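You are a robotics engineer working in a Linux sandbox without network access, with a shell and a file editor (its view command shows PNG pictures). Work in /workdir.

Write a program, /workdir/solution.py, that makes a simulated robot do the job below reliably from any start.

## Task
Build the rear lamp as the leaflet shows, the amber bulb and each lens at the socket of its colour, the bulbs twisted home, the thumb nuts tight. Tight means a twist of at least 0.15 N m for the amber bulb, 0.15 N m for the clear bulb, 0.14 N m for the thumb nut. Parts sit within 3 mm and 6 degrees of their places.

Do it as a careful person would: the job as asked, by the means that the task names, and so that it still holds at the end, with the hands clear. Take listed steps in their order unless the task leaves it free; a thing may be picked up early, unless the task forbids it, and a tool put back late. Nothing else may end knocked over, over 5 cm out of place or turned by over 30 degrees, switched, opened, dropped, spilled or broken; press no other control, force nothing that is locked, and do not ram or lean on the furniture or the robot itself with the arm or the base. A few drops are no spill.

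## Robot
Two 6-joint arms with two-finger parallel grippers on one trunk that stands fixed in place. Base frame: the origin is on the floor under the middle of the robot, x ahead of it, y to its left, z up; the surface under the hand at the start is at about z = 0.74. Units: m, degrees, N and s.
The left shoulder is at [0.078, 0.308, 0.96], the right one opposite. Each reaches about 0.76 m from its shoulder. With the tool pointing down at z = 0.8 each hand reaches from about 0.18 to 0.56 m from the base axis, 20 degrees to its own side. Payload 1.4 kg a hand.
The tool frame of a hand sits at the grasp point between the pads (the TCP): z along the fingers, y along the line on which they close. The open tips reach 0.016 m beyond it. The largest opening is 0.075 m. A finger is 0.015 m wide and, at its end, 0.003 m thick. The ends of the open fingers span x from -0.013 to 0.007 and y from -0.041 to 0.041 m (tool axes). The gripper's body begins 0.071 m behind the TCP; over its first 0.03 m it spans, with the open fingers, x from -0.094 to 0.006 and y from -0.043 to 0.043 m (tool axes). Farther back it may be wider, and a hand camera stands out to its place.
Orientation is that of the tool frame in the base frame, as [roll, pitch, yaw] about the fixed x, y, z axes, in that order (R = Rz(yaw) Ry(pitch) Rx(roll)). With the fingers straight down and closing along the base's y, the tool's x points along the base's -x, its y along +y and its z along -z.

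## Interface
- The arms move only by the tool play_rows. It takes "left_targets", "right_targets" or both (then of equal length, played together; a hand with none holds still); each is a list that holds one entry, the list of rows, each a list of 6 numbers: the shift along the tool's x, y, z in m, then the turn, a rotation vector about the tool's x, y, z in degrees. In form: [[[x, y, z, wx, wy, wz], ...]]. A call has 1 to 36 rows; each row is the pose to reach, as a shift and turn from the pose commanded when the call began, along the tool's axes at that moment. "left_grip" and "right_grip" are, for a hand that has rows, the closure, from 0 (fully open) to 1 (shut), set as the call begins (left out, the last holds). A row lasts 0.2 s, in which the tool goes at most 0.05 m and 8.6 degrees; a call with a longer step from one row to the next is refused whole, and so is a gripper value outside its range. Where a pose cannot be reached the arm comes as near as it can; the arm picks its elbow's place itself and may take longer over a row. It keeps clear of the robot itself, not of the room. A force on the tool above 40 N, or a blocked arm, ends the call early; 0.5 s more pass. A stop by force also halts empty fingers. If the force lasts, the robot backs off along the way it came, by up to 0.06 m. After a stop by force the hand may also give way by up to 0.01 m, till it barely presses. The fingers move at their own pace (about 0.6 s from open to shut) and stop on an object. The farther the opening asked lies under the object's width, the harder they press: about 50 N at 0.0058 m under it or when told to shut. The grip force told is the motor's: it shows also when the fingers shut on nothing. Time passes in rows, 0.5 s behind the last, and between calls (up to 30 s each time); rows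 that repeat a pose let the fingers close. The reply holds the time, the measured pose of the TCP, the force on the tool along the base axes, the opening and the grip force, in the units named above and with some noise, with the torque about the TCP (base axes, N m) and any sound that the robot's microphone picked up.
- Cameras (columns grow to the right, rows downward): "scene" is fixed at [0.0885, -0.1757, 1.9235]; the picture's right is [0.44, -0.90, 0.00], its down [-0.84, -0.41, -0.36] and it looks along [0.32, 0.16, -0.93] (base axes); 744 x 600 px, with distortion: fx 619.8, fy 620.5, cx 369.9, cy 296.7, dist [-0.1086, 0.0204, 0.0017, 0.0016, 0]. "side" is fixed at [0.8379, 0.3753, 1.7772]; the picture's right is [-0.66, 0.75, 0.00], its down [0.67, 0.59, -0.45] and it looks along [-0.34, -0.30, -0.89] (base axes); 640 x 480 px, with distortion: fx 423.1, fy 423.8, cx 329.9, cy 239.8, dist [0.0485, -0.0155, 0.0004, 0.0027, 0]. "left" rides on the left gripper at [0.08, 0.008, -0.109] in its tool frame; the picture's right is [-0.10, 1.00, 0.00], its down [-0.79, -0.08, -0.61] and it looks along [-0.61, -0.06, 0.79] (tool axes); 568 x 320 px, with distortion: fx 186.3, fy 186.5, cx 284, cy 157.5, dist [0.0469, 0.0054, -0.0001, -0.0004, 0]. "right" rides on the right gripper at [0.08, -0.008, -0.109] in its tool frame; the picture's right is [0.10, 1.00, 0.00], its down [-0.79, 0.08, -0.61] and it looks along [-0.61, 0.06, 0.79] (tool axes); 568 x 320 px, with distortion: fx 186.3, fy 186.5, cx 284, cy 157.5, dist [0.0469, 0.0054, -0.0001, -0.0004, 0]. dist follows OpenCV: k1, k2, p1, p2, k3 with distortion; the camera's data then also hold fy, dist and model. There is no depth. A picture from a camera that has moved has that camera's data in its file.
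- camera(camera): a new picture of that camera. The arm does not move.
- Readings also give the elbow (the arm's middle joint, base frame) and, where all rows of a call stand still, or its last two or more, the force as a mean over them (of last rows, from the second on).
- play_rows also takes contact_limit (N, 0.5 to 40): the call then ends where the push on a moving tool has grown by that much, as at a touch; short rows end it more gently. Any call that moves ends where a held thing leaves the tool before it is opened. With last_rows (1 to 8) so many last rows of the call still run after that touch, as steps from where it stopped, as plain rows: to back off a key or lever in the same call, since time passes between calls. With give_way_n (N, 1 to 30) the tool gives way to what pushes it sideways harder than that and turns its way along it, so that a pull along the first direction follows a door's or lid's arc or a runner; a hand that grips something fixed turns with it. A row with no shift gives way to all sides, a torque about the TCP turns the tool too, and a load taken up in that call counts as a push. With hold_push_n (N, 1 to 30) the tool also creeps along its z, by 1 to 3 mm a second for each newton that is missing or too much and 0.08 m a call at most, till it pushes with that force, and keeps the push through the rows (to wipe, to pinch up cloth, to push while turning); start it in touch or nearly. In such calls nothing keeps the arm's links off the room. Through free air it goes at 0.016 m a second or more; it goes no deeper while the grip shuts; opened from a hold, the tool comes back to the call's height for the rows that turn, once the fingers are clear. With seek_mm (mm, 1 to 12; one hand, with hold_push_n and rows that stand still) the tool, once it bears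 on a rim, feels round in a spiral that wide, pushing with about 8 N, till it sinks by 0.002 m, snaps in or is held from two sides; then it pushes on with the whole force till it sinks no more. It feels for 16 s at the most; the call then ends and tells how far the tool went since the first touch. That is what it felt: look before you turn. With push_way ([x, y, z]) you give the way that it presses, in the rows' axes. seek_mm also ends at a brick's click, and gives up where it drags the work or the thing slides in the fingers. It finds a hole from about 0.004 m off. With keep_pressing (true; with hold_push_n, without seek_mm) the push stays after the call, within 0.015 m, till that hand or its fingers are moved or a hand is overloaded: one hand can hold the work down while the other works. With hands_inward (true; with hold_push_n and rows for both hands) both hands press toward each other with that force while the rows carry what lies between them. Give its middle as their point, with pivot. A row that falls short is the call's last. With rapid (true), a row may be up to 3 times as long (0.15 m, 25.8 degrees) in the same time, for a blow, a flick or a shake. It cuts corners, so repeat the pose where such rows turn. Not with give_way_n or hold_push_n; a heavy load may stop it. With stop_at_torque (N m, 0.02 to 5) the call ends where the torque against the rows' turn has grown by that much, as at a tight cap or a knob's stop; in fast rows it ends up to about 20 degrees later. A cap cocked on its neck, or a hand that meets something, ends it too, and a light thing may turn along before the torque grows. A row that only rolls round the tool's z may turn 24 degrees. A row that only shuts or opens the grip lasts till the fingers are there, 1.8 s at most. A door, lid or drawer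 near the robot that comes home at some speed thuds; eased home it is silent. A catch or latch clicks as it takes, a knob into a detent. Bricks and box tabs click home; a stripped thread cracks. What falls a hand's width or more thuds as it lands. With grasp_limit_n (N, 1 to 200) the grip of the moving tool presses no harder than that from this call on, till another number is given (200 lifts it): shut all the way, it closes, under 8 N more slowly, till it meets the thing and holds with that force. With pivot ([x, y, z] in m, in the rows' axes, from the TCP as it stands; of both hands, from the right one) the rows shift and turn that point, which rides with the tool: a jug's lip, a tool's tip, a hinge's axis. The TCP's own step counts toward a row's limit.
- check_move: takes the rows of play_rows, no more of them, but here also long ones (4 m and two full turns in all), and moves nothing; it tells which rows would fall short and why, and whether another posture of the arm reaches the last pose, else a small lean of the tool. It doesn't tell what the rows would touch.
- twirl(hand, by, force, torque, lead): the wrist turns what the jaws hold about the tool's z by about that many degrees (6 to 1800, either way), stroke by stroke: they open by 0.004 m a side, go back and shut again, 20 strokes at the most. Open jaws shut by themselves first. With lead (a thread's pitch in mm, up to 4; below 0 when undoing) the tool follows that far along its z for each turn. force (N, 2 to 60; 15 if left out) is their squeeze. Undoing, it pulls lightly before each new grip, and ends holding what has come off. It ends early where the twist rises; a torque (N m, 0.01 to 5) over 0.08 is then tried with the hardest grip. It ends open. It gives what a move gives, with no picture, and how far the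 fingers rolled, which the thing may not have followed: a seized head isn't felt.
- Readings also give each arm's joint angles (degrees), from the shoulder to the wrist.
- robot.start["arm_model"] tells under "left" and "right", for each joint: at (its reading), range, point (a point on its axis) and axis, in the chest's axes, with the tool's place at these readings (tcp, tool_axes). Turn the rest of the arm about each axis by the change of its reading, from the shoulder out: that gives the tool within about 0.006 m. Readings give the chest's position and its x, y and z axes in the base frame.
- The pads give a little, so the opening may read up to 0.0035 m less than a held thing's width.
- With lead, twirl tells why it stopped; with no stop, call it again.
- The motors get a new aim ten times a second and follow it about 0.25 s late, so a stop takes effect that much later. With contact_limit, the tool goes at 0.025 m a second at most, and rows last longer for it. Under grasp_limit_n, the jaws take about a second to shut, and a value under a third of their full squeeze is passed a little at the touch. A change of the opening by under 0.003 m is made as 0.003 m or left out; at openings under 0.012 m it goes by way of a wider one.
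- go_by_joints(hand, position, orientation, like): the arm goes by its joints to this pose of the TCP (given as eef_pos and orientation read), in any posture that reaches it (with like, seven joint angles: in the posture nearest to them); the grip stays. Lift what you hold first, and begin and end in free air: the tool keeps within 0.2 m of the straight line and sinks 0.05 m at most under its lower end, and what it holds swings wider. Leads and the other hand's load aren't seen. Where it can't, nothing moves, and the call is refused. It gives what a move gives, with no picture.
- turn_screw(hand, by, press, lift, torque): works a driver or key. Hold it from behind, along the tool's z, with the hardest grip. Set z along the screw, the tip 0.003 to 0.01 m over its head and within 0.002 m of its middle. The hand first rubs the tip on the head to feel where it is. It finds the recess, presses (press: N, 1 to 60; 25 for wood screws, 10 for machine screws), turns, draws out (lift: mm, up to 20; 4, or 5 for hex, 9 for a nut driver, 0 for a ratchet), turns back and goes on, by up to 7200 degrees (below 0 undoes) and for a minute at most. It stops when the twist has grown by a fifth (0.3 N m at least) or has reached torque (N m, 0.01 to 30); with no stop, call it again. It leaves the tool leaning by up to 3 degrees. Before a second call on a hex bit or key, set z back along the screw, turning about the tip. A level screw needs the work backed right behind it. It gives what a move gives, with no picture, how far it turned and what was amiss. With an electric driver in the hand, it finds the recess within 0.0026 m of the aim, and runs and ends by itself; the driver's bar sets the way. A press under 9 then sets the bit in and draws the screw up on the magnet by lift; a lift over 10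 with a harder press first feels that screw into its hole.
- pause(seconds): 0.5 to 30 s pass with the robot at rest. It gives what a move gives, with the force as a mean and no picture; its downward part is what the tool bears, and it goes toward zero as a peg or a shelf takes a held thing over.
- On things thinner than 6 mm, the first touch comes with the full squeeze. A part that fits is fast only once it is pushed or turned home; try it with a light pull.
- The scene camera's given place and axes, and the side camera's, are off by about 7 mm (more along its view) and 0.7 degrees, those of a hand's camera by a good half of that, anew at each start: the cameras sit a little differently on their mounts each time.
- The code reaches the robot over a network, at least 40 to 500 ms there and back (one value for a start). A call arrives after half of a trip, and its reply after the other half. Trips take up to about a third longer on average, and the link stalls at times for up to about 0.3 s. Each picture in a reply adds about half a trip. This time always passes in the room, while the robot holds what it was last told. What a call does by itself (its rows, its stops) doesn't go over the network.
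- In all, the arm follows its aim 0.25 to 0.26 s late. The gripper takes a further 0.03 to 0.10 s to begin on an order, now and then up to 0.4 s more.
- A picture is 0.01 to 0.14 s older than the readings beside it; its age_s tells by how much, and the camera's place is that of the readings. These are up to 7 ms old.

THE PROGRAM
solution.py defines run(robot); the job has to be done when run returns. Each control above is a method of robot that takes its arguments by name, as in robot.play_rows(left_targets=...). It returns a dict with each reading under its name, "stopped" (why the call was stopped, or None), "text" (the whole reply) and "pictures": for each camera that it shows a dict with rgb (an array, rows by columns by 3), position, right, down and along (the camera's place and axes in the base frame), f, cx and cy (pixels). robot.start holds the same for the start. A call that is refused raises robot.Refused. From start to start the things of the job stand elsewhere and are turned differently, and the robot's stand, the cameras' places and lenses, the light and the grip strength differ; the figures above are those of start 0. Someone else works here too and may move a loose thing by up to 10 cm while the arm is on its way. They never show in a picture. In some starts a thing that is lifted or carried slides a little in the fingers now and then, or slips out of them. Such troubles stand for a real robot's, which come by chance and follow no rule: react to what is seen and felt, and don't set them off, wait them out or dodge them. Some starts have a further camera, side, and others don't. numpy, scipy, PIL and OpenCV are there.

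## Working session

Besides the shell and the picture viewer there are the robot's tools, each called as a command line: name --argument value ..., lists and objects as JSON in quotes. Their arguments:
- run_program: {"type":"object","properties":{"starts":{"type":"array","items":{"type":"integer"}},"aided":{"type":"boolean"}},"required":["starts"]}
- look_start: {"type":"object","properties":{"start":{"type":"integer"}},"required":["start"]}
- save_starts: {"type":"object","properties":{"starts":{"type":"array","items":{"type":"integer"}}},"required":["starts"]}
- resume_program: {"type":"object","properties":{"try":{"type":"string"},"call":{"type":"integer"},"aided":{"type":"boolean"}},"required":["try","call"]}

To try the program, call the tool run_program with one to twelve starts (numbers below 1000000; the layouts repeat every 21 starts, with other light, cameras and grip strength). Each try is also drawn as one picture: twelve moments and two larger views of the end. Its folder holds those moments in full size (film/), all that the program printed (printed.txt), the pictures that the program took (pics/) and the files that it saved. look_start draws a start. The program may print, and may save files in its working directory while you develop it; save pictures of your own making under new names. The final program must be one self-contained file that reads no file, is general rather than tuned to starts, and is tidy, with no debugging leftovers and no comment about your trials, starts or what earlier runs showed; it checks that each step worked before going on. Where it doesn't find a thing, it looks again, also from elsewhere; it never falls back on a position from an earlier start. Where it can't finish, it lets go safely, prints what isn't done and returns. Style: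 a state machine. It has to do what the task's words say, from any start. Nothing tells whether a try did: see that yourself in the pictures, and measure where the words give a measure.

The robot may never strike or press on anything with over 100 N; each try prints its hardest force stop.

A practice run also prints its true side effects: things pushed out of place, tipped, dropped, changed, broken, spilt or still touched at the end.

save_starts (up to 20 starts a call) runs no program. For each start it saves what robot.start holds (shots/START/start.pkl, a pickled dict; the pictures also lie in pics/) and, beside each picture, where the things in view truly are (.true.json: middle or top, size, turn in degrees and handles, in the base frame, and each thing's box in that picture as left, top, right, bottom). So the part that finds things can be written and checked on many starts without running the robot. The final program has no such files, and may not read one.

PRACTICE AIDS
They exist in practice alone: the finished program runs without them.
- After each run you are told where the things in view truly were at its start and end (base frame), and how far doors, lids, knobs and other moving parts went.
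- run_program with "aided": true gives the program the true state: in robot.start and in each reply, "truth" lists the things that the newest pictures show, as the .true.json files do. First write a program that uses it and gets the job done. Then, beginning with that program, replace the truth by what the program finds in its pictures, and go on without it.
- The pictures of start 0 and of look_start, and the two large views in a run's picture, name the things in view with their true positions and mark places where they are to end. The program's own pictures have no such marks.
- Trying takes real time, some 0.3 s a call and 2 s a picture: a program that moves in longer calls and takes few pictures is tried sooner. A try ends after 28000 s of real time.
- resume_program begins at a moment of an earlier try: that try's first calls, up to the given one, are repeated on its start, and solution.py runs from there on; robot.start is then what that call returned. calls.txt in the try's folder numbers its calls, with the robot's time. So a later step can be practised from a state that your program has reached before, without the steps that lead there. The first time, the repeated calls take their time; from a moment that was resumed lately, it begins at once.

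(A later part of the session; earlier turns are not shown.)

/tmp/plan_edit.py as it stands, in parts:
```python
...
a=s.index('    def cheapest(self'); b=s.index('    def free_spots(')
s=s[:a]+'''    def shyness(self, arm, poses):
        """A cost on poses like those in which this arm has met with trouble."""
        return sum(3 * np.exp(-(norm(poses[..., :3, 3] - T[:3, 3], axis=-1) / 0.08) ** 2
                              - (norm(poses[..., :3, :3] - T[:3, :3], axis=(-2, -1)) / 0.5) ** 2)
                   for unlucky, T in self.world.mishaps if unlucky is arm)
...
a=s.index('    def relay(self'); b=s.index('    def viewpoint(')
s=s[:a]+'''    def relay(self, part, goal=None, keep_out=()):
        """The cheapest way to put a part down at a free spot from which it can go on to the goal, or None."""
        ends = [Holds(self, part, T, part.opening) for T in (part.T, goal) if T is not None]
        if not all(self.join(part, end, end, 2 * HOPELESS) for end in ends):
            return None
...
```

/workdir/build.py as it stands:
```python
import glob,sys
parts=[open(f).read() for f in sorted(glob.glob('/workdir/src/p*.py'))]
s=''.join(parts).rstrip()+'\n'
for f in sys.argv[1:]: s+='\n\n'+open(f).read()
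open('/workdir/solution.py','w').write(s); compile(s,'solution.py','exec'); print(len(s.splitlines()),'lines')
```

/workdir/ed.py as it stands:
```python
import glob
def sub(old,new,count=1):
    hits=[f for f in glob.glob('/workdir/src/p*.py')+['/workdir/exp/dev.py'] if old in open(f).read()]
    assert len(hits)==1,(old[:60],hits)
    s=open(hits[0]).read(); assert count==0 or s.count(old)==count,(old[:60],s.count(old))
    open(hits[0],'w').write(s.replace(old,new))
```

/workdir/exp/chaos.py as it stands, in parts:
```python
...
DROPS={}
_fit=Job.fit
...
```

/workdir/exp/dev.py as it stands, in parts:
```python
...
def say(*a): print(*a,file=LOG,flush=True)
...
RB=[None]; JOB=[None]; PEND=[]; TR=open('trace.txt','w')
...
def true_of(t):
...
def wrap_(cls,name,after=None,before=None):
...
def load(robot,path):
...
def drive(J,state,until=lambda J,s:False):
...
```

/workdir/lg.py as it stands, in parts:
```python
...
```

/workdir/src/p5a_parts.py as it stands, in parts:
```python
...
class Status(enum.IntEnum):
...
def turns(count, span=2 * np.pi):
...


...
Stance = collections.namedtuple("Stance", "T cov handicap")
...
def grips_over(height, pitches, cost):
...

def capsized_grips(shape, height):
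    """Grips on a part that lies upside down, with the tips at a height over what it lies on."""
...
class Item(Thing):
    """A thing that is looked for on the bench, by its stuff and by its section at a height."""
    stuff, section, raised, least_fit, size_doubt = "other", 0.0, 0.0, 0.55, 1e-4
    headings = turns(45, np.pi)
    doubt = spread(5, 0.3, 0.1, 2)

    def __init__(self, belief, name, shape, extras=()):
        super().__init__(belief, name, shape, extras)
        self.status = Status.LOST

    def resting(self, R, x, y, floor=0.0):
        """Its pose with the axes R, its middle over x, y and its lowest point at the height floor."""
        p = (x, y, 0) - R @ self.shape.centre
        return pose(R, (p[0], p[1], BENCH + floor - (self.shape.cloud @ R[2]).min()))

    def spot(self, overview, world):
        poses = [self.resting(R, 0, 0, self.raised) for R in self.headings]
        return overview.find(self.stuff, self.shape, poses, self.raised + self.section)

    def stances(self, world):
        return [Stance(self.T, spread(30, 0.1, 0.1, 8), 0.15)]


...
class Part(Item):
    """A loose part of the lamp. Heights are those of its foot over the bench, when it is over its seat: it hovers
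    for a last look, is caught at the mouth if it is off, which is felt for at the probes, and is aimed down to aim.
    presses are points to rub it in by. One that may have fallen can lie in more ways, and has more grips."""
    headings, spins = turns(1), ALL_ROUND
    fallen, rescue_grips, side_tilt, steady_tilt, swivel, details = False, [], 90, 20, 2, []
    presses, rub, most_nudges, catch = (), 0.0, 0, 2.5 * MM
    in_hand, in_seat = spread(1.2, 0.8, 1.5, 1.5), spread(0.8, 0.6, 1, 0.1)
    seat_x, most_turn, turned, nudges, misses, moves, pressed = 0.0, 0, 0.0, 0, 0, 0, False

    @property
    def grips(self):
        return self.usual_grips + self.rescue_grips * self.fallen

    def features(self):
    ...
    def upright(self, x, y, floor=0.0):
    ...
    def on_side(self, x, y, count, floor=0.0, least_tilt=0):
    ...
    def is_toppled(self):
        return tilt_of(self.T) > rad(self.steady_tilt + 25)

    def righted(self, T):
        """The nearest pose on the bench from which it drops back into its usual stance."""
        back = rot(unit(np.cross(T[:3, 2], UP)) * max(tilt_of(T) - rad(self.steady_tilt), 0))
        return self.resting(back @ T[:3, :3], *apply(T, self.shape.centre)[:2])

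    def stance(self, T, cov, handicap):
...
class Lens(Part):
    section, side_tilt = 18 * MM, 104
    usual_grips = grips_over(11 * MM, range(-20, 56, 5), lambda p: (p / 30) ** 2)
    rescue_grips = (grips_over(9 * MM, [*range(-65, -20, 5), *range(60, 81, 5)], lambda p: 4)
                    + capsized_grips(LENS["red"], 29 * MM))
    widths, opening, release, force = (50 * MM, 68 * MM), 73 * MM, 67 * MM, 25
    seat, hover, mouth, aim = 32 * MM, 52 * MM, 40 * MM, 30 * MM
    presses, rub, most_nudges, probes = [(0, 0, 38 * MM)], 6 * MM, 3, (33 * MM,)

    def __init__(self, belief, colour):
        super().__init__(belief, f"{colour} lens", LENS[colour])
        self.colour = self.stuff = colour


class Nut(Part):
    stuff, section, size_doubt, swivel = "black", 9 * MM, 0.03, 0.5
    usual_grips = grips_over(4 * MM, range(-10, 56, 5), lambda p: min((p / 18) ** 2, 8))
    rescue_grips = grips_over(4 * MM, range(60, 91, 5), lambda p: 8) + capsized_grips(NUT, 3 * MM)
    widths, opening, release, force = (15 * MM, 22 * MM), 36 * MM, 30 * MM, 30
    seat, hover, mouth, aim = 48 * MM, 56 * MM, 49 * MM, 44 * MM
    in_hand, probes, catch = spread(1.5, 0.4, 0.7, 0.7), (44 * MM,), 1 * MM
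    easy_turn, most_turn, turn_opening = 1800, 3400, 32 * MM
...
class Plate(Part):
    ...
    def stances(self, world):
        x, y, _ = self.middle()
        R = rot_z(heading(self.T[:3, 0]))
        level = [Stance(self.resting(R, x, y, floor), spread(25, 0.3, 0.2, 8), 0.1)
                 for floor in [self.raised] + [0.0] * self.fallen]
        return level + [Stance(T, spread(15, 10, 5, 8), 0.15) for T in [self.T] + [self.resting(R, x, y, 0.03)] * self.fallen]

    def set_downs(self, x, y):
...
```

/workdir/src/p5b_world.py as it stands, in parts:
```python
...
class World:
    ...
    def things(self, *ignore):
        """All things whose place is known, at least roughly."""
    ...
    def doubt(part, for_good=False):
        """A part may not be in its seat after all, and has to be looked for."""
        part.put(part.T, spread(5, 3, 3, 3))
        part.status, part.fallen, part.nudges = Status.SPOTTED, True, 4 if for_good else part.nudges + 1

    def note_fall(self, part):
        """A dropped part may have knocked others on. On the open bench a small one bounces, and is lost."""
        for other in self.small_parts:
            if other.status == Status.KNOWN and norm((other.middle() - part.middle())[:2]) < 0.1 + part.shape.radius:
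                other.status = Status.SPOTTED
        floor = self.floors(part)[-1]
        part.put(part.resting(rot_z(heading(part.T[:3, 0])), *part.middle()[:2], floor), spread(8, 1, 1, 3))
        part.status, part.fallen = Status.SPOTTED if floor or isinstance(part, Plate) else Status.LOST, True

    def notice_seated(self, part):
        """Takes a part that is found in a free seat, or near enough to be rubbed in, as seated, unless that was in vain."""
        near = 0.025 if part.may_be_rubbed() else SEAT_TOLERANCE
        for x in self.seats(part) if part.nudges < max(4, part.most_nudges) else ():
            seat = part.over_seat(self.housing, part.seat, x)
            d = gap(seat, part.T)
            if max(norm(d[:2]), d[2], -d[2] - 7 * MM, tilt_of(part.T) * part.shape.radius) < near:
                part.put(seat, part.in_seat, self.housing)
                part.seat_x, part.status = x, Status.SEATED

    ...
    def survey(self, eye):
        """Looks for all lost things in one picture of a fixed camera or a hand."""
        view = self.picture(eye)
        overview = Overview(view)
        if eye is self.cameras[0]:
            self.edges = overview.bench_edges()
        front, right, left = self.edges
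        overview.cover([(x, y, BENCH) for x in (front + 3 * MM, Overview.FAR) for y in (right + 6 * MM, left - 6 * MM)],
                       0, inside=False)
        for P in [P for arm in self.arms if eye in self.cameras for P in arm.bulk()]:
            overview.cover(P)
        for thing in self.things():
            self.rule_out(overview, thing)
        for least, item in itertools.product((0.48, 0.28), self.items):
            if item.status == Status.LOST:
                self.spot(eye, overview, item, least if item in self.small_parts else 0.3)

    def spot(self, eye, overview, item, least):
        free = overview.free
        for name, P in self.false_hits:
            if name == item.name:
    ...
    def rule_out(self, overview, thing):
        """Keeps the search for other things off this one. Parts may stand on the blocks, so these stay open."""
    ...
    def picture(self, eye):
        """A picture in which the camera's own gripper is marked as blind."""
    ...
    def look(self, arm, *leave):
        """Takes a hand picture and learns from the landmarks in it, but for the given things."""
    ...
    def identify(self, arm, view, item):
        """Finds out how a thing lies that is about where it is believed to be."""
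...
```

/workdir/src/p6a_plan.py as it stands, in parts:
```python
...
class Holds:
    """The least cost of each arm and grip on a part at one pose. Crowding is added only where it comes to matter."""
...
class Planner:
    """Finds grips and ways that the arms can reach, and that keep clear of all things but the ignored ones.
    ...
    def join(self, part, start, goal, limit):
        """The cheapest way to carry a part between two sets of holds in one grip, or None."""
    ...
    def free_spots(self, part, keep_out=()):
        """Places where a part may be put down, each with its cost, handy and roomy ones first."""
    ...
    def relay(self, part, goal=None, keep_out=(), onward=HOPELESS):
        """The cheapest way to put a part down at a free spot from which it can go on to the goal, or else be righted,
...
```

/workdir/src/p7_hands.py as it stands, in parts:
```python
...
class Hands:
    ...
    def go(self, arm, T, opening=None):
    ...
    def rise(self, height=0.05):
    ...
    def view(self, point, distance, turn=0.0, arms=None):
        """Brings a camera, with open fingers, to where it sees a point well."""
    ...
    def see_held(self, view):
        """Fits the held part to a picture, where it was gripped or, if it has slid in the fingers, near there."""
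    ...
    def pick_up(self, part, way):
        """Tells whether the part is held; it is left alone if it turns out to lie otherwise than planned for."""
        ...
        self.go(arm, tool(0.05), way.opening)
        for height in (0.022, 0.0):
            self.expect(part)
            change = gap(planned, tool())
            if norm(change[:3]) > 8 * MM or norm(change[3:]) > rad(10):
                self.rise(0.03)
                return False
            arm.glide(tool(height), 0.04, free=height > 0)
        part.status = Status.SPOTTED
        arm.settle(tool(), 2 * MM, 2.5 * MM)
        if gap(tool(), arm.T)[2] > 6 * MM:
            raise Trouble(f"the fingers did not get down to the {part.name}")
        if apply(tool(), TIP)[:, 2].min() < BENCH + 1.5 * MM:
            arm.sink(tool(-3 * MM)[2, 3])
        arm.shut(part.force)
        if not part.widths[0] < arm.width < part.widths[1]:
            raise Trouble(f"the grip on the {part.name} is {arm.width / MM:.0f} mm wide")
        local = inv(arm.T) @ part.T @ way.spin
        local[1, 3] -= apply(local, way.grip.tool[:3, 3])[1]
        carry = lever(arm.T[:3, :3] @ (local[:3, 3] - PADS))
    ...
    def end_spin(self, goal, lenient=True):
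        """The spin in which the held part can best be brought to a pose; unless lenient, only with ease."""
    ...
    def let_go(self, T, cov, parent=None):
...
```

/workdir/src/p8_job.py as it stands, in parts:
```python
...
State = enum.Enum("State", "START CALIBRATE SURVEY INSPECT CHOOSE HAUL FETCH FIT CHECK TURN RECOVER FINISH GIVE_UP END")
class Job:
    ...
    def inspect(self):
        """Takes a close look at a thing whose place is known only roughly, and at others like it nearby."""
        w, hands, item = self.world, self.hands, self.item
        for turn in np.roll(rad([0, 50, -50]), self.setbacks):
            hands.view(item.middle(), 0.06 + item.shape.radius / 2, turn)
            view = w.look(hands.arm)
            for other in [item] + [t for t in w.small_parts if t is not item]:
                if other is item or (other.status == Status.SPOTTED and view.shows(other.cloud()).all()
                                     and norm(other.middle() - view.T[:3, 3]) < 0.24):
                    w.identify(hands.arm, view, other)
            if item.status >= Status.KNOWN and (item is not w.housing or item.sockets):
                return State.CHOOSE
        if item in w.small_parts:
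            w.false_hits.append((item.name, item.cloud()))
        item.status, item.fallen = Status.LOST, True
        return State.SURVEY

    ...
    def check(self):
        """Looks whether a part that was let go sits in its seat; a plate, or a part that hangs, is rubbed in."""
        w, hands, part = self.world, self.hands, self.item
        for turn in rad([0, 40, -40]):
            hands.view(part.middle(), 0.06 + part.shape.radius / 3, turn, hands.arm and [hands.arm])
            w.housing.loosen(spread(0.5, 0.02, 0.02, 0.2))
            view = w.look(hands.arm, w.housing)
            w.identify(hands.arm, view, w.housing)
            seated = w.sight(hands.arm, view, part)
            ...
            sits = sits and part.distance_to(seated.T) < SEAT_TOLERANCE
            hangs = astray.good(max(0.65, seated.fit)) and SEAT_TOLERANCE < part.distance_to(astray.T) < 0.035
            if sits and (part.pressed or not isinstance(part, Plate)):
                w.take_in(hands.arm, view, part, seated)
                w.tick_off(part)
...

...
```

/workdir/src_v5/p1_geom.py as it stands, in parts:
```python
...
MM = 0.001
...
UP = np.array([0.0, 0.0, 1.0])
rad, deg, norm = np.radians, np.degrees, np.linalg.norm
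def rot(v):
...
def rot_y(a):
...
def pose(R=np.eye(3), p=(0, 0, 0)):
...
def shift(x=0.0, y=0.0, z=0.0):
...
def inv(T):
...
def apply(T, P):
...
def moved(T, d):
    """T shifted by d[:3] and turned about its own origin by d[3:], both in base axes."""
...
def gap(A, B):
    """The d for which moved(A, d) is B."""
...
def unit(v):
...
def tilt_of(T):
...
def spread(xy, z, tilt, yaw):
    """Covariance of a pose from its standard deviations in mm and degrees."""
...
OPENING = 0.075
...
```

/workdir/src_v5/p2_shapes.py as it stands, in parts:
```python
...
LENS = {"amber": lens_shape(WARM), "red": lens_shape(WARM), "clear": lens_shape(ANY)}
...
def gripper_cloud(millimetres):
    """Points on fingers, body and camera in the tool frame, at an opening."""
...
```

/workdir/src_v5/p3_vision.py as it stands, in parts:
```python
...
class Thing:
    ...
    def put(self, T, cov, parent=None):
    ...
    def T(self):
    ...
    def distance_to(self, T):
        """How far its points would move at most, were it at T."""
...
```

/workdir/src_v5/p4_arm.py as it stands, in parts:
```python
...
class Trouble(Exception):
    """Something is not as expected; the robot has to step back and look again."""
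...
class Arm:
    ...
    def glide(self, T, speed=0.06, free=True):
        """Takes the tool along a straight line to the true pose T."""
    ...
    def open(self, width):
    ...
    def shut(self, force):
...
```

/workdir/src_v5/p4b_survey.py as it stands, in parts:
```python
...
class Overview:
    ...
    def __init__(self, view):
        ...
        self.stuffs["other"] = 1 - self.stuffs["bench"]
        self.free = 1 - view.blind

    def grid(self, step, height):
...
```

```bash
cd /workdir && grep -n "JOINT_LOW\b.*=\|JOINT_HIGH\b.*=" src/p1_geom.py; cat > exp/y.py <<'EOF'
def run(robot):
    J,state=load(robot,'/workdir/runs/061_start14/ck_636.pkl'); w=J.world; H=J.hands; p=w.lenses[1]
    P=Planner(w,p); st=Holds(P,p,p.T); way=P.join(p,st,st,30); 
    H.pick_up(p,way); a=H.arm
    spot=min(P.free_spots(p),key=lambda s:s[0]+10*norm(s[1]-(0.5,-0.5)))[1]; say('spot',spot*1e3)
    goal=p.resting(rot_y(np.pi),*spot); spin=H.end_spin(goal); T=goal@spin@inv(p.local)
    way=unit(np.cross(T[:3,1],UP)); say('way',way,'lean',deg(np.arccos(-T[2,2])))
    H.go(a,shift(*UP*.03-way*.04)@T); H.see_held(w.look(a)); T=goal@spin@inv(p.local)
    a.shut(10)
    for s,z in [(-40,-5),(-20,-6),(0,-6),(10,-8),(20,-10),(30,-13),(38,-18),(45,-24)]:
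        a.glide(shift(*way*s*MM+UP*z*MM)@T,0.03,free=False)
        v=w.picture(a); u=true_of(p); cv2.imwrite(f'R_{s}.jpg',v.rgb[...,::-1]); say(s,z,'tcp',gap(T,a.T)[:3]*1e3,'F',a.force,'w',round(a.width*1e3,1),a.squeeze,'true',u and (u['tilt'],u['centre']))
    a.open(OPENING); H.rise(); v=w.picture(a); u=true_of(p); say('end',u and (u['tilt'],u['centre']))
EOF
python3 build.py exp/dev.py exp/y.py
```

```text
130:JOINT_LOW = rad([-145, -85, 21, -85, -85, -115])
131:JOINT_HIGH = rad([145, 115, 170, 86, 85, 115])
2777 lines
```

resume_program --try "runs/061_start14" --call 636 --aided true

```text
start 14: the program ran to its end; ended at 1472 s after 33 calls; force stops 0; side effects: lamp lens on the floor; picture: runs/062_start14/film.png
truly, at the start (base frame, m): lamp housing middle [0.575, -0.014, 0.764], turned -90.0 degrees; reflector bowl middle [0.453, 0.475, 0.756], turned 128.0 degrees; amber lens middle [0.513, -0.51, 0.759], turned 3.0 degrees; reflector bowl middle [0.531, 0.336, 0.764], turned -83.0 degrees; red lens middle [0.44, -0.117, 0.759], turned -26.0 degrees; reflector bowl middle [0.701, -0.015, 0.756], turned -122.0 degrees; clear lens middle [0.548, -0.348, 0.759], turned 28.0 degrees; blue seal middle [0.697, 0.346, 0.758], turned -63.0 degrees; chrome bezel middle [0.668, -0.385, 0.76], turned -87.0 degrees; amber bulb middle [0.378, 0.235, 0.751], turned -53.0 degrees; clear bulb middle [0.435, 0.021, 0.751], turned 159.0 degrees; clear bulb middle [0.367, 0.351, 0.751], turned -45.0 degrees; thumb nut middle [0.388, -0.271, 0.747], turned 120.0 degrees; thumb nut middle [0.445, -0.452, 0.747], turned -158.0 degrees; bulb block middle [0.433, 0.276, 0.748], turned -90.0 degrees; reflector block middle [0.53, 0.299, 0.747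], turned -98.0 degrees
truly, at the end (base frame, m): lamp housing middle [0.444, -0.102, 0.764], turned -75.0 degrees; reflector bowl middle [0.418, -0.032, 0.764], turned 32.0 degrees; amber lens middle [0.512, -0.521, 0.759], turned 31.0 degrees; reflector bowl middle [0.437, -0.104, 0.764], turned -127.0 degrees; red lens middle [0.046, -0.325, 0.019], turned -144.0 degrees; reflector bowl middle [0.457, -0.174, 0.764], turned -62.0 degrees; clear lens middle [0.43, -0.371, 0.759], turned 117.0 degrees; blue seal middle [0.437, -0.103, 0.771], turned -75.0 degrees; chrome bezel middle [0.668, -0.385, 0.76], turned -87.0 degrees; amber bulb middle [0.418, -0.032, 0.777], turned 101.0 degrees; clear bulb middle [0.437, -0.104, 0.777], turned 30.0 degrees; clear bulb middle [0.457, -0.175, 0.777], turned -180.0 degrees; thumb nut middle [0.388, -0.271, 0.747], turned 120.0 degrees; thumb nut middle [0.445, -0.452, 0.747], turned -158.0 degrees; bezel rest middle [0.668, -0.385, 0.748], turned -87.0 degrees; spark plug carton middle [0.463, -0.841, 0.751], turned -86.0 degrees
```

```bash
cd /workdir && python3 lg.py 062
```

```text
  pick amber lens [ 475.9 -296.4  759. ] right cost 1.6 lean 5 pitch 175 -> [ 476.  -296.4  778. ]
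  L638 amber lens 0.90/137e[-2,4,0]t180/180
  L640 amber lens 0.90/158e[-3,4,0]t180/179
  shut 64.2 22.3 z45
spot [ 514. -502.]
way [-0.5 -0.9  0. ] lean 5.869597582866246
  L646 amber lens 0.91/138e[-2,5,-1]t179/179
  L649 amber lens 0.84/138e[-1,3,0]t179/179
  shut 64.3 12.6 z78
-40 -5 tcp [20.3 35.1 -0.5] F [0.7 0.2 4.4] w 64.3 12.6 true (179, [0.537, -0.47, 0.759])
-20 -6 tcp [15.6 20.9 -0.5] F [ 8.9 -1.6  2.7] w 64.3 12.7 true (179, [0.533, -0.484, 0.759])
0 -6 tcp [8.  3.8 0.2] F [ 9.2 -2.5  2.5] w 64.3 13.1 true (179, [0.525, -0.501, 0.759])
10 -8 tcp [ 3.7 -5.1  0.3] F [ 6.3 -1.5  1.2] w 64.3 12.5 true (178, [0.521, -0.51, 0.759])
20 -10 tcp [ -0.5 -11.6  -0.3] F [ 5.5 -0.6  8.4] w 64.3 13.0 true (178, [0.518, -0.516, 0.759])
30 -13 tcp [ -2.7 -17.2  -0.3] F [1.6 1.3 6.1] w 64.3 12.7 true (177, [0.516, -0.521, 0.759])
38 -18 tcp [ -4.7 -22.1  -0.5] F [4.4 0.3 8.1] w 64.3 13.0 true (176, [0.515, -0.525, 0.759])
45 -24 tcp [ -7.2 -26.5  -1.7] F [0.3 2.  9. ] w 64.5 13.7 true (171, [0.513, -0.528, 0.76])
end (180, [0.512, -0.521, 0.759])
```

```bash
cd /workdir && cat > exp/y.py <<'EOF'
Lens.set_downs=lambda s,x,y:[s.resting(R@rot_y(rad(75)),x,y) for R in turns(8)]
Lens.righted=lambda s,T:T
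def run(robot):
    J,state=load(robot,'/workdir/runs/061_start14/ck_636.pkl'); w=J.world; H=J.hands; p=w.lenses[1]
    t=time.process_time(); way=Planner(w,p).relay(p); say('cpu',time.process_time()-t)
    H.pick_up(p,way); a=H.arm
    goal=way.goal; spin=H.end_spin(goal); T=goal@spin@inv(p.local)
    way=-unit(goal[:3,2]*(1,1,0)); say('way',way,'lean',deg(np.arccos(-T[2,2])))
    H.go(a,shift(*UP*.03)@T); H.see_held(w.look(a)); T=goal@spin@inv(p.local)
    a.shut(12)
    for s,z in [(0,-4),(8,-8),(16,-13),(24,-16),(32,-18),(40,-18)]:
        a.glide(shift(*way*s*MM+UP*z*MM)@T,0.03,free=False)
        v=w.picture(a); u=true_of(p); cv2.imwrite(f'R_{s}.jpg',v.rgb[...,::-1]); say(s,z,'tcp',gap(T,a.T)[:3]*1e3,'F',a.force,'w',round(a.width*1e3,1),a.squeeze,'true',u and (u['tilt'],u['centre']),'low',apply(a.T,gripper_cloud(64))[:,2].min()*1e3-740)
    a.open(OPENING); v=w.picture(a); u=true_of(p); say('open',u and (u['tilt'],u['centre'])); H.rise(); v=w.picture(a); u=true_of(p); say('end',u and (u['tilt'],u['centre']))
EOF
python3 build.py exp/dev.py exp/y.py
```

```text
2778 lines
```

resume_program --try "runs/061_start14" --call 636 --aided true

```text
start 14: the program ran to its end; ended at 1470 s after 29 calls; force stops 0; side effects: lamp lens on the floor; picture: runs/063_start14/film.png
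truly, at the start (base frame, m): lamp housing middle [0.575, -0.014, 0.764], turned -90.0 degrees; reflector bowl middle [0.453, 0.475, 0.756], turned 128.0 degrees; amber lens middle [0.513, -0.51, 0.759], turned 3.0 degrees; reflector bowl middle [0.531, 0.336, 0.764], turned -83.0 degrees; red lens middle [0.44, -0.117, 0.759], turned -26.0 degrees; reflector bowl middle [0.701, -0.015, 0.756], turned -122.0 degrees; clear lens middle [0.548, -0.348, 0.759], turned 28.0 degrees; blue seal middle [0.697, 0.346, 0.758], turned -63.0 degrees; chrome bezel middle [0.668, -0.385, 0.76], turned -87.0 degrees; amber bulb middle [0.378, 0.235, 0.751], turned -53.0 degrees; clear bulb middle [0.435, 0.021, 0.751], turned 159.0 degrees; clear bulb middle [0.367, 0.351, 0.751], turned -45.0 degrees; thumb nut middle [0.388, -0.271, 0.747], turned 120.0 degrees; thumb nut middle [0.445, -0.452, 0.747], turned -158.0 degrees; bulb block middle [0.433, 0.276, 0.748], turned -90.0 degrees; reflector block middle [0.53, 0.299, 0.747], turned -98.0 degrees
truly, at the end (base frame, m): lamp housing middle [0.444, -0.102, 0.764], turned -75.0 degrees; reflector bowl middle [0.418, -0.032, 0.764], turned 32.0 degrees; amber lens middle [0.397, -0.588, 0.759], turned -107.0 degrees; reflector bowl middle [0.437, -0.104, 0.764], turned -127.0 degrees; reflector bowl middle [0.457, -0.174, 0.764], turned -62.0 degrees; clear lens middle [0.43, -0.371, 0.759], turned 117.0 degrees; blue seal middle [0.437, -0.103, 0.771], turned -75.0 degrees; chrome bezel middle [0.668, -0.385, 0.76], turned -87.0 degrees; amber bulb middle [0.418, -0.032, 0.777], turned 101.0 degrees; clear bulb middle [0.437, -0.104, 0.777], turned 30.0 degrees; clear bulb middle [0.457, -0.175, 0.777], turned -180.0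 degrees; thumb nut middle [0.388, -0.271, 0.747], turned 120.0 degrees; thumb nut middle [0.445, -0.452, 0.747], turned -158.0 degrees; spark plug carton middle [0.463, -0.841, 0.751], turned -86.0 degrees; fuse carton middle [0.538, -0.846, 0.75], turned -93.0 degrees; hose clip carton middle [0.618, -0.841, 0.752], turned -88.0 degrees
```

```bash
cd /workdir && python3 lg.py 063
```

```text
cpu 3.517204912
  pick amber lens [ 475.9 -296.4  759. ] right cost 6.8 lean 55 pitch 125 -> [ 411.  -565.   771.9]
  L638 amber lens 0.75~0.75/162e[-2,4,0]t180/180
  L640 amber lens 0.74~0.82/123e[-2,3,0]t180/180
  shut 65.0 22.2 z44
way [-0.7 -0.7 -0. ] lean 48.81589112289066
  L645 amber lens 0.82/131e[-2,2,-1]t180/178
  L648 amber lens 0.85/124e[-2,3,3]t76/75
  shut 65.3 13.1 z70
0 -4 tcp [ 1.9 -0.4  2.2] F [-0.3  0.9  3.4] w 65.3 12.5 true (76, [0.428, -0.555, 0.777]) low 10.86299986560175
8 -8 tcp [-2.4 -6.   0.8] F [-2.3  5.8  3.6] w 65.3 12.7 true (66, [0.423, -0.561, 0.778]) low 8.865053608965923
16 -13 tcp [ -5.4 -10.9  -2. ] F [-2.3  7.6  5.4] w 65.3 12.9 true (56, [0.419, -0.567, 0.778]) low 4.975878605236517
24 -16 tcp [ -8.8 -13.7  -1.7] F [-0.6  8.2  5.2] w 65.3 12.6 true (55, [0.416, -0.569, 0.779]) low 4.711510241771407
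32 -18 tcp [-13.3 -17.9  -1.2] F [-0.7  8.2  6.3] w 65.3 13.1 true (55, [0.411, -0.574, 0.779]) low 4.54172011867945
40 -18 tcp [-18.3 -24.1  -1. ] F [-0.5  8.6  6.2] w 65.3 13.3 true (55, [0.407, -0.58, 0.78]) low 4.0591496987846085
open (0, [0.397, -0.588, 0.759])
end (0, [0.397, -0.588, 0.759])
```

```bash
cd /workdir && cat > ed1.py <<'EOF'
from ed import sub
sub('''        return tilt_of(self.T) > rad(self.steady_tilt + 25)
''','''        return tilt_of(self.T) > rad(45)
''')
sub('''        """The nearest pose on the bench from which it drops back into its usual stance."""''',
'''        """The nearest pose on the bench from which it can be let go into its usual stance."""''')
sub('''    section, side_tilt = 18 * MM, 104
''','''    section, side_tilt, steady_tilt = 18 * MM, 104, 75
''')
sub('''    rescue_grips = (grips_over(9 * MM, [*range(-65, -20, 5), *range(60, 81, 5)], lambda p: 4)
                    + capsized_grips(LENS["red"], 29 * MM))
''','''    rescue_grips = capsized_grips(LENS["red"], 29 * MM)
''')
sub('''        self.colour = self.stuff = colour

''','''        self.colour = self.stuff = colour

    def set_downs(self, x, y):
        """It does not stay on its side, so a toppled one is set on edge, to be folded down towards x, y."""
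        if not self.is_toppled():
            return [self.upright(x, y)]
        on_edge = [shift(*T[:2, 2] * 0.025) @ self.righted(T) for T in self.on_side(x, y, 12)]
        return on_edge + self.on_side(x, y, 4, least_tilt=179)

''')
sub('''        part.status = Status.SPOTTED
        self.let_go(shift(*gap(goal @ spin, part.T)[:2]) @ goal, spread(2.5, 0.3, 0.3, 3))
        self.world.identify(arm, self.world.look(arm, part), part)
''','''        if isinstance(part, Lens) and abs(goal[2, 2]) < 0.7:
            self.fold_down(part)
            goal = part.upright(0, 0)
        part.status = Status.SPOTTED
        self.let_go(shift(*gap(goal @ spin, part.T)[:2]) @ goal, spread(2.5, 0.3, 0.3, 3))
        self.world.identify(arm, self.world.look(arm, part), part)

    def fold_down(self, lens):
        """A lens that is held on edge by its flange swivels upright in a light grip, as that edge drags on the bench."""
        arm = self.arm
        arm.shut(12)
        back = -unit(lens.T[:3, 2] * (1, 1, 0))
        arm.glide(shift(z=-4 * MM) @ arm.T, 0.03, free=False)
        arm.glide(moved(arm.T, np.r_[(45 * back - 22 * UP) * MM, 0.4 * np.cross(UP, arm.T[:3, 2])]), 0.03, free=False)
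''')
EOF
python3 ed1.py; grep -n "def moved" -A3 src/p1_geom.py
cat > exp/y.py <<'EOF'
wrap_(Hands,'fold_down',lambda r,H,p:(H.world.picture(H.arm),say('  folded',true_of(p),H.arm.force,'low',apply(H.arm.T,gripper_cloud(64))[:,2].min()*1e3-740)))
def run(robot):
    J,state=load(robot,'/workdir/runs/061_start14/ck_636.pkl'); w=J.world; J.setbacks=0
    w.tick_off=w.tick_off; w.lenses[0].status=Status.DONE; w.lenses[0].put(pose(p=(0,0,0)),spread(1,1,1,1))
    DROPS.update({'bezel':[(-1,0,0.08),(0.7,0,0.11)],'nut':[(-1,30,0.1),(0.5,0,0.1),(-1,60,0.1),(-1,0,0.15)]})
    del w.tick_off
    drive(J,state,lambda J,s:J.setbacks>10 or RB[0].n>1200 or s is State.TURN)
EOF
python3 build.py exp/dev.py exp/chaos.py exp/y.py
```

```text
72:def moved(T, d):
73-    """T shifted by d[:3] and turned about its own origin by d[3:], both in base axes."""
74-    out = T.copy()
75-    out[..., :3, :3], out[..., :3, 3] = rot(d[3:]) @ T[..., :3, :3], T[..., :3, 3] + d[:3]
2807 lines
```

resume_program --try "runs/061_start14" --call 636 --aided true

```text
start 14: the program ran to its end; ended at 1642 s after 102 calls; force stops 0; side effects: lamp lens on the floor; lamp bezel is still touched; picture: runs/064_start14/film.png
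truly, at the start (base frame, m): lamp housing middle [0.575, -0.014, 0.764], turned -90.0 degrees; reflector bowl middle [0.453, 0.475, 0.756], turned 128.0 degrees; amber lens middle [0.513, -0.51, 0.759], turned 3.0 degrees; reflector bowl middle [0.531, 0.336, 0.764], turned -83.0 degrees; red lens middle [0.44, -0.117, 0.759], turned -26.0 degrees; reflector bowl middle [0.701, -0.015, 0.756], turned -122.0 degrees; clear lens middle [0.548, -0.348, 0.759], turned 28.0 degrees; blue seal middle [0.697, 0.346, 0.758], turned -63.0 degrees; chrome bezel middle [0.668, -0.385, 0.76], turned -87.0 degrees; amber bulb middle [0.378, 0.235, 0.751], turned -53.0 degrees; clear bulb middle [0.435, 0.021, 0.751], turned 159.0 degrees; clear bulb middle [0.367, 0.351, 0.751], turned -45.0 degrees; thumb nut middle [0.388, -0.271, 0.747], turned 120.0 degrees; thumb nut middle [0.445, -0.452, 0.747], turned -158.0 degrees; bulb block middle [0.433, 0.276, 0.748], turned -90.0 degrees; reflector block middle [0.53, 0.299, 0.747], turned -98.0 degrees
truly, at the end (base frame, m): lamp housing middle [0.444, -0.102, 0.764], turned -75.0 degrees; reflector bowl middle [0.418, -0.033, 0.764], turned 33.0 degrees; amber lens middle [0.418, -0.033, 0.791], turned -172.0 degrees; reflector bowl middle [0.437, -0.104, 0.764], turned -127.0 degrees; reflector bowl middle [0.457, -0.175, 0.764], turned -62.0 degrees; clear lens middle [0.458, -0.176, 0.791], turned -169.0 degrees; blue seal middle [0.437, -0.104, 0.771], turned -75.0 degrees; chrome bezel middle [0.662, -0.381, 0.799], turned -87.0 degrees; amber bulb middle [0.418, -0.032, 0.777], turned 101.0 degrees; clear bulb middle [0.437, -0.104, 0.777], turned 30.0 degrees; clear bulb middle [0.457, -0.175, 0.777], turned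 -180.0 degrees; thumb nut middle [0.388, -0.271, 0.747], turned 120.0 degrees; thumb nut middle [0.445, -0.452, 0.747], turned -158.0 degrees; bezel rest middle [0.668, -0.385, 0.748], turned -87.0 degrees; leaflet middle [0.868, -0.127, 0.873], turned -94.0 degrees; hose clip carton middle [0.618, -0.841, 0.752], turned -88.0 degrees
Traceback (most recent call last):
  File "solution.py", line 2773, in drive
    state=J.step(state); flush()
  File "solution.py", line 2392, in step
    return getattr(self, state.name.lower())()
           ~~~~~~~~~~~~~~~~~~~~~~~~~~~~~~~~~^^
  File "solution.py", line 2791, in _chaos
    sp=Planner(J.world,p).free_spots(p); at[:2]=min(sp,key=lambda s:s[0]+8*abs(norm(s[1]-ARM_BASE[a.hand][:2])-0.42))[1]
                                                ~~~^^^^^^^^^^^^^^^^^^^^^^^^^^^^^^^^^^^^^^^^^^^^^^^^^^^^^^^^^^^^^^^^^^
ValueError: min() iterable argument is empty

setbacks 0
```

```bash
cd /workdir && python3 lg.py 064 | grep -v "survey left\|survey right" | cut -c1-150 | head -150
```

```text
FETCH amber lens @636 t0
  pick amber lens [ 475.9 -296.4  759. ] right cost 6.8 lean 55 pitch 125 -> [ 534.  -427.9  771.9]
  L638 amber lens 0.73~0.72/162e[-2,3,0]t180/180
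  L640 amber lens 0.81/121e[-2,3,0]t180/180
  shut 65.0 21.5 z44
  L645 amber lens 0.75/171e[-3,1,-1]t179/179
  L648 amber lens 0.61/173e[-2,3,2]t77/76
  shut 65.3 13.1 z37
  folded {'name': 'amber lens', 'centre': [0.541, -0.396, 0.767], 'size': [0.066, 0.066, 0.038], 'yaw': 114.0, 'tilt': 15, 'foot_top_z': [0.737, 0.797
  release amber lens off [ 0.  0. 10.] tilt 91.3 F [ 3.4 -0.1 -0.8]
  L656 amber lens 0.14>0.78/194e[-2,3,0]
FETCH amber lens @656 t1459
  pick amber lens [ 538.1 -403.2  759. ] right cost 1.1 lean 15 pitch 15 -> [416.8 -29.9 775.6]
  L658 amber lens 0.87/158e[-2,2,0]
  L660 amber lens 0.78~0.77/168e[-1,2,0]
  shut 58.2 21.6 z27
  L666 amber lens 0.79/124e[-1,2,0]t1/1
FIT amber lens @666 t1482
  L668 amber lens 0.84/125e[-1,3,-1]t2/3
  L670 amber lens 0.81/126e[-2,3,-1]t4/0
  release amber lens off [-1.2  1.4  3.7] tilt 0.3 F [ 0.2 -0.9  0.5]
CHECK amber lens @675 t1505
  seated 0.86 d1.6 [1.2 1.  0.1] t0
  astray 0.85 d1.7 [1.2 1.1 0.2] t1
  L678 amber lens 0.86~0.85/143e[0,3,1]
FETCH clear lens @678 t1508
  pick clear lens [ 429.  -367.1  759. ] right cost 6.5 lean 50 pitch 130 -> [ 421.  -557.1  771.9]
  L681 clear lens 0.94/107e[-1,4,0]t180/180
  L683 clear lens 0.94/124e[-1,4,0]t180/180
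  shut 65.0 21.8 z44
  L688 clear lens 0.98/102e[-1,3,1]t179/179
  L691 clear lens 1.00/102e[-1,4,0]t77/76
  shut 65.3 13.0 z39
  folded {'name': 'clear lens', 'centre': [0.438, -0.536, 0.772], 'size': [0.066, 0.066, 0.038], 'yaw': -165.0, 'tilt': 27, 'foot_top_z': [0.736, 0.80
  release clear lens off [ 0.   0.  15.2] tilt 91.2 F [-4.9  0.   4.4]
  L699 clear lens 0.78~0.78/166e[-3,1,0]
FETCH clear lens @699 t1560
  pick clear lens [ 447.8 -529.   759.1] right cost 0.9 lean 5 pitch 5 -> [ 454.9 -170.9  775.5]
  L701 clear lens 0.73~0.74/171e[-3,3,0]
  L703 clear lens 0.79~0.77/176e[-3,3,0]
  shut 58.2 23.3 z28
  L709 clear lens 0.88/132e[-4,2,2]t1/2
FIT clear lens @709 t1582
  L711 clear lens 0.80/132e[-2,4,2]t2/1
  L713 clear lens 0.84/134e[-3,4,2]t1/2
  release clear lens off [-0.8  0.4  4.2] tilt 0.2 F [-0.3 -0.2  2.2]
CHECK clear lens @718 t1605
  seated 0.75 d1.6 [0.6 1.1 0.3] t1
  astray 0.76 d2.0 [ 0.6  1.2 -0. ] t1
  L721 clear lens 0.75~0.76/141e[-1,4,1]
FETCH bezel @721 t1609
  pick bezel [ 664.5 -382.3  759. ] right cost 9.7 lean 39 pitch 39 -> [436.  -99.9 808.5]
  L726 bezel 0.95/418e[-3,3,-1]
  L728 bezel 0.96/366e[-3,3,-1]
  shut 14.9 33.6 z25
  L738 bezel 0.94/328e[-3,1,0]t1/1
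FIT bezel @738 t1642
Traceback (most recent call last):
  File "solution.py", line 2773, in drive
    state=J.step(state); flush()
  File "solution.py", line 2392, in step
    return getattr(self, state.name.lower())()
           ~~~~~~~~~~~~~~~~~~~~~~~~~~~~~~~~~^^
  File "solution.py", line 2791, in _chaos
    sp=Planner(J.world,p).free_spots(p); at[:2]=min(sp,key=lambda s:s[0]+8*abs(norm(s[1]-ARM_BASE[a.hand][:2])-0.42))[1]
                                                ~~~^^^^^^^^^^^^^^^^^^^^^^^^^^^^^^^^^^^^^^^^^^^^^^^^^^^^^^^^^^^^^^^^^^
ValueError: min() iterable argument is empty

END FIT calls 738 t 1641.6 real 115 cpu 29 setbacks 0
```

```bash
cd /workdir && python3 - <<'EOF'
from ed import sub
sub("(45 * back - 22 * UP)","(45 * back - 20 * UP)")
EOF
cat > exp/y.py <<'EOF'
def run(robot):
    J,state=load(robot,'/workdir/runs/064_start14/ck_738.pkl'); w=J.world; J.setbacks=0
    DROPS.update({'bezel':[(0.42,0,0.08),(0.6,0,0.12)],'nut':[(-1,30,0.1),(0.5,0,0.1),(-1,60,0.1),(-1,0,0.15)]})
    drive(J,state,lambda J,s:J.setbacks>10 or RB[0].n>1200 or s is State.TURN)
EOF
python3 build.py exp/dev.py exp/chaos.py exp/y.py
```

```text
2804 lines
```

resume_program --try "runs/064_start14" --call 738 --aided true

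```text
start 14: the program ran to its end; ended at 2469 s after 347 calls; force stops 0; side effects: lamp lens on the floor; picture: runs/065_start14/film.png
truly, at the start (base frame, m): lamp housing middle [0.575, -0.014, 0.764], turned -90.0 degrees; reflector bowl middle [0.453, 0.475, 0.756], turned 128.0 degrees; amber lens middle [0.513, -0.51, 0.759], turned 3.0 degrees; reflector bowl middle [0.531, 0.336, 0.764], turned -83.0 degrees; red lens middle [0.44, -0.117, 0.759], turned -26.0 degrees; reflector bowl middle [0.701, -0.015, 0.756], turned -122.0 degrees; clear lens middle [0.548, -0.348, 0.759], turned 28.0 degrees; blue seal middle [0.697, 0.346, 0.758], turned -63.0 degrees; chrome bezel middle [0.668, -0.385, 0.76], turned -87.0 degrees; amber bulb middle [0.378, 0.235, 0.751], turned -53.0 degrees; clear bulb middle [0.435, 0.021, 0.751], turned 159.0 degrees; clear bulb middle [0.367, 0.351, 0.751], turned -45.0 degrees; thumb nut middle [0.388, -0.271, 0.747], turned 120.0 degrees; thumb nut middle [0.445, -0.452, 0.747], turned -158.0 degrees; bulb block middle [0.433, 0.276, 0.748], turned -90.0 degrees; reflector block middle [0.53, 0.299, 0.747], turned -98.0 degrees
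truly, at the end (base frame, m): lamp housing middle [0.444, -0.102, 0.764], turned -75.0 degrees; reflector bowl middle [0.418, -0.033, 0.764], turned 33.0 degrees; amber lens middle [0.418, -0.034, 0.791], turned -172.0 degrees; reflector bowl middle [0.437, -0.104, 0.764], turned -127.0 degrees; reflector bowl middle [0.456, -0.175, 0.764], turned -62.0 degrees; clear lens middle [0.456, -0.176, 0.791], turned -169.0 degrees; blue seal middle [0.437, -0.104, 0.771], turned -75.0 degrees; chrome bezel middle [0.517, -0.139, 0.761], turned -75.0 degrees; amber bulb middle [0.418, -0.032, 0.777], turned 101.0 degrees; clear bulb middle [0.437, -0.104, 0.777], turned 30.0 degrees; clear bulb middle [0.457, -0.175, 0.777], turned -180.0 degrees; thumb nut middle [0.388, -0.271, 0.747], turned 120.0 degrees; thumb nut middle [0.445, -0.452, 0.747], turned -158.0 degrees; bezel rest middle [0.668, -0.385, 0.748], turned -87.0 degrees; bulb block middle [0.433, 0.276, 0.748], turned -90.0 degrees
setbacks 13
```

```bash
cd /workdir && python3 lg.py 065 | grep -v "survey left\|survey right" | cut -c1-150 | head -120
```

```text
FIT bezel @738 t0
  DROP bezel lean 0 tilt 3 [ 560.  -248.6  805.8]
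  ** fit: dropped on purpose
RECOVER bezel @740 t1647
  shut 0.0 35.6 z75
SURVEY bezel @745 t1654
INSPECT bezel @745 t1654
  L750 bezel 0.88~0.89/522e[-2,3,0]
INSPECT thumb nut @750 t1661
  L752 nut 0.97/39e[-3,4,0]
INSPECT thumb nut @752 t1665
  L754 nut 1.00/37e[-3,4,0]
FETCH bezel @754 t1669
  pick bezel [ 565.  -249.1  742.7] right cost 6.2 lean 15 pitch 15 -> [ 434.3 -100.3  808.6]
  L758 bezel 0.82/650e[-2,3,0]
  L760 bezel 0.84/553e[-3,3,0]
  shut 12.6 37.5 z16
  L766 bezel 0.95/448e[-2,4,0]t1/1
FIT bezel @766 t1686
  DROP bezel lean 0 tilt 2 [ 483.9 -138.5  841.7]
  ** fit: dropped on purpose
RECOVER bezel @768 t1693
  shut 0.0 32.3 z116
SURVEY bezel @772 t1700
INSPECT housing @772 t1700
  L775 housing 0.77~0.77/342e[-3,5,0]
INSPECT bezel @775 t1703
  L777 bezel 0.46>0.95/101e[-82,40,19]t28/0
INSPECT thumb nut @777 t1706
  L779 nut 0.92/60e[-3,4,0] | nut 0.97/39e[-2,4,0]
CHECK bezel @779 t1711
  seated 0.34 d1.8 [ 0.1 -1.5 -0.1] t0
  astray 0.79 d11.8 [-0.8 -1.2 -9.2] t3
  L781 bezel? 0.34>0.79/376e[-82,40,19]t28/0
  L785 
  pressed [-2.   0.3 -8.8] True h -2.2
  L791 
  pressed [0. 0. 0.] True h -6.7
CHECK bezel @795 t1755
  seated 0.27 d1.5 [-0.2 -1.4  0.1] t0
  astray 0.77 d11.4 [-0.1 -1.4 -9.1] t3
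  L798 bezel? 0.27>0.77/377e[-82,39,19]t28/0
  L802 
  pressed [-1.4 -0.3 -9.1] True h -4.5
  L808 
  pressed [0. 0. 0.] True h -0.8
CHECK bezel @812 t1799
  seated 0.29 d2.9 [-0.1 -1.8  0.1] t0
  astray 0.75 d12.5 [-0.8 -1.3 -9.1] t3
  L815 bezel? 0.29>0.75/365e[-81,39,18]t28/0
  L820 
  pressed [-2.5  0.2 -8. ] True h -3.7
  L826 
  pressed [0. 0. 0.] True h -5.1
CHECK bezel @830 t1844
  seated 0.29 d2.7 [-0.6 -1.4  0.5] t0
  astray 0.76 d11.8 [-0.2 -1.4 -9.2] t3
  L833 bezel? 0.29>0.76/380e[-81,39,18]t28/0
  L838 
  pressed [-1.5 -0.2 -9.3] True h -4.9
  L844 
  pressed [0. 0. 0.] True h -3.2
CHECK bezel @848 t1889
  seated 0.31 d2.8 [-1.3 -1.1  0.5] t0
  astray 0.75 d12.4 [-0.8 -1.5 -8.9] t3
  L853 bezel? 0.31>0.75/377e[-81,40,18]t28/1
  L858 
  pressed [-2.6  0.2 -7.8] True h -2.8
  L864 
  pressed [0. 0. 0.] True h -4.8
CHECK bezel @868 t1936
  seated 0.29 d2.4 [ 0.2 -1.8 -0.2] t0
  astray 0.76 d13.0 [-0.9 -1.1 -9.6] t3
  L871 bezel? 0.29>0.76/348e[-81,39,18]t28/1
  L876 
  pressed [-2.5  0.3 -8.5] True h -3.1
  L882 
  pressed [0. 0. 0.] True h -6.5
CHECK bezel @886 t1981
  seated 0.32 d2.7 [-0.1 -2.1  0.3] t0
  astray 0.74 d12.6 [-0.5 -1.2 -9.4] t4
  L889 bezel? 0.32>0.74/353e[-81,39,18]t28/1
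  L894 
  pressed [-2.4 -0.  -8.6] True h -4.7
  L900 
  pressed [0. 0. 0.] True h -5.9
CHECK bezel @904 t2025
  seated 0.28 d3.0 [-0.2 -1.7  0.3] t0
  astray 0.76 d13.1 [-0.9 -1.2 -9.3] t4
  L907 bezel? 0.28>0.76/351e[-81,38,18]t28/1
  L912 
  pressed [-2.8  0.3 -8.1] True h -4.5
  L918 
  pressed [0. 0. 0.] True h -4.8
CHECK bezel @922 t2070
  seated 0.35 d2.2 [-0.6 -1.6  0.1] t0
  astray 0.77 d13.0 [-0.6 -1.1 -9.4] t4
  L925 bezel? 0.35>0.77/355e[-81,38,18]t28/1
  L929 
  pressed [-2.5  0.  -8.5] True h -3.8
  L935 
  pressed [0. 0. 0.] True h -7.3
CHECK bezel @939 t2114
  seated 0.33 d3.1 [-1.  -1.5  0.1] t0
  astray 0.77 d13.1 [-1.5 -1.4 -9.1] t3
  L942 bezel? 0.33>0.77/347e[-81,38,18]t28/1
  L947 
  pressed [-3.2  0.8 -7.6] True h -5.7
  L953 
  pressed [0. 0. 0.] True h -5.9
CHECK bezel @957 t2159
  seated 0.33 d3.1 [-0.3 -2.  -0.8] t0
  astray 0.75 d13.1 [-1.  -1.4 -9.2] t3
  L960 bezel? 0.33>0.75/342e[-82,39,18]t28/1
  L964 
  pressed [-2.9  0.4 -7.9] True h -4.1
  L970 
  pressed [0. 0. 0.] True h -4.8
CHECK bezel @974 t2203
  seated 0.35 d2.8 [-0.3 -1.8 -0.1] t0
```

```bash
cd /workdir && cat > ed1.py <<'EOF'
from ed import sub
sub('''        level = [Stance(self.resting(R, x, y, floor), spread(25, 0.3, 0.2, 8), 0.1)
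                 for floor in [self.raised] + [0.0] * self.fallen]
        return level + [Stance(T, spread(15, 10, 5, 8), 0.15) for T in [self.T] + [self.resting(R, x, y, 0.03)] * self.fallen]
''','''        level, leaning = [self.resting(R, x, y, self.raised)], [self.T]
        if self.fallen:
            level.append(self.resting(R, x, y))
            leaning += [self.resting(R @ rot((rad(roll), 0, 0)), x, y, floor)
                        for roll, floor in ((0, 0.008), (0, 0.04), (-25, 0), (25, 0))]
        return ([Stance(T, spread(25, 0.3, 0.2, 8), 0.1) for T in level]
                + [Stance(T, spread(15, 10, 5, 8), 0.15) for T in leaning])
''')
sub('''        part.status, part.fallen, part.nudges = Status.SPOTTED, True, 4 if for_good else part.nudges + 1
''','''        part.status = Status.LOST if isinstance(part, Plate) else Status.SPOTTED
        part.fallen, part.nudges = True, 4 if for_good else part.nudges + 1
''')
sub('''        """A dropped part may have knocked others on. On the open bench a small one bounces, and is lost."""''',
'''        """A dropped part may have knocked others on. It is lost, unless it is a small one over a broad thing."""''')
sub('''Status.SPOTTED if floor or isinstance(part, Plate) else Status.LOST, True''','''Status.SPOTTED if floor and part in self.small_parts else Status.LOST, True''')
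sub('''            if max(norm(d[:2]), d[2], -d[2] - 7 * MM, tilt_of(part.T) * part.shape.radius) < near:''',
'''            if max(norm(d[:2]), d[2], tilt_of(part.T) * part.shape.radius) < near and d[2] > -8 * MM:''')
sub('''        for thing in self.things():
            self.rule_out(overview, thing)
        for least, item in itertools.product((0.48, 0.28), self.items):
            if item.status == Status.LOST:
                self.spot(eye, overview, item, least if item in self.small_parts else 0.3)

    def spot(self, eye, overview, item, least):
        free = overview.free
''','''        broad = [self.housing, self.seal, self.bezel, *self.rests.values()]
        for thing in self.things(*broad):
            self.rule_out(overview, thing)
        overview.tops = overview.free
        for thing in set(self.things()).intersection(broad):
            self.rule_out(overview, thing)
        for second, item in itertools.product((False, True), self.items):
            if item.status == Status.LOST and item in self.small_parts:
                self.spot(eye, overview, item, 0.28 if second else 0.48, second and item.fallen and self.calibrated)
            elif item.status == Status.LOST:
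                self.spot(eye, overview, item, 0.3, item.fallen)

    def spot(self, eye, overview, item, least, on_top):
        """Takes the best place for a thing, if it scores enough; on_top, also on the broad things."""
        free = overview.free
        overview.free = overview.tops if on_top else free
''')
sub("second and item.fallen and self.calibrated)","second and item.fallen)")
sub('''        self.free = 1 - view.blind
''','''        self.free = self.tops = 1 - view.blind
''')
sub('''    stuff, section, raised, least_fit, size_doubt = "other", 0.0, 0.0, 0.55, 1e-4
''','''    stuff, section, raised, least_fit, size_doubt, fallen = "other", 0.0, 0.0, 0.55, 1e-4, False
''')
sub('''    fallen, rescue_grips, side_tilt, steady_tilt, swivel, details = False, [], 90, 20, 2, []
''','''    rescue_grips, side_tilt, steady_tilt, swivel, details = [], 90, 20, 2, []
''')
sub('''        item.status, item.fallen = Status.LOST, True
''','''        item.status, item.fallen = Status.LOST, item in self.parts
''')
sub('''SEAT_TOLERANCE < part.distance_to(astray.T) < 0.035
''','''SEAT_TOLERANCE < part.distance_to(astray.T) < 0.035
            hangs = hangs and gap(part.T, astray.T)[2] > -4 * MM
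''')
EOF
python3 ed1.py; grep -n "def rot(" -A4 src/p1_geom.py
```

```text
20:def rot(v):
21-    return cv2.Rodrigues(np.asarray(v, float))[0]
22-
23-
24-def rotvec(R):
```

```bash
cd /workdir && cat > ed1.py <<'EOF'
from ed import sub
sub('''        item.status, item.fallen = Status.LOST, item in self.parts
''','''        item.status = Status.LOST
''')
sub('''    fallen, side_tilt, steady_tilt = True, 62.5, 12
''','''    tippy, side_tilt, steady_tilt = True, 62.5, 12
''')
sub('''    rescue_grips, side_tilt, steady_tilt, swivel, details = [], 90, 20, 2, []
''','''    tippy, side_tilt, steady_tilt = False, 90, 20
    rescue_grips, swivel, details = [], 2, []
''')
sub('''        for floor in floors * self.fallen:
''','''        for floor in floors if self.fallen or self.tippy else ():
''')
sub('''        return self.usual_grips + self.rescue_grips * self.fallen
''','''        return self.usual_grips + (self.rescue_grips if self.fallen or self.is_toppled() else [])
''')
sub('''        if not part.widths[0] < arm.width < part.widths[1]:
            raise Trouble(f"the grip on the {part.name} is''','''        if not part.widths[0] < arm.width < part.widths[1]:
            part.fallen = True
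            raise Trouble(f"the grip on the {part.name} is''')
sub('''        self.world.identify(arm, self.world.look(arm, part), part)

''','''        if not self.world.identify(arm, self.world.look(arm, part), part):
            part.fallen = True

''')
sub('''One that may have fallen can lie in more ways, and has more grips."""''','''One that is tippy or may have fallen can lie in more ways."""''')
EOF
python3 ed1.py
cat > exp/y.py <<'EOF'
def run(robot):
    J,state=load(robot,'/workdir/runs/065_start14/ck_772.pkl'); w=J.world; J.setbacks=0
    w.bezel.status=Status.LOST
    DROPS.update({'nut':[(-1,30,0.1),(0.5,0,0.1),(-1,60,0.1),(0.8,0,0.12),(-1,0,0.15)]})
    drive(J,State.SURVEY,lambda J,s:J.setbacks>8 or RB[0].n>1200 or s is State.TURN)
EOF
python3 build.py exp/dev.py exp/chaos.py exp/y.py
```

```text
2822 lines
```

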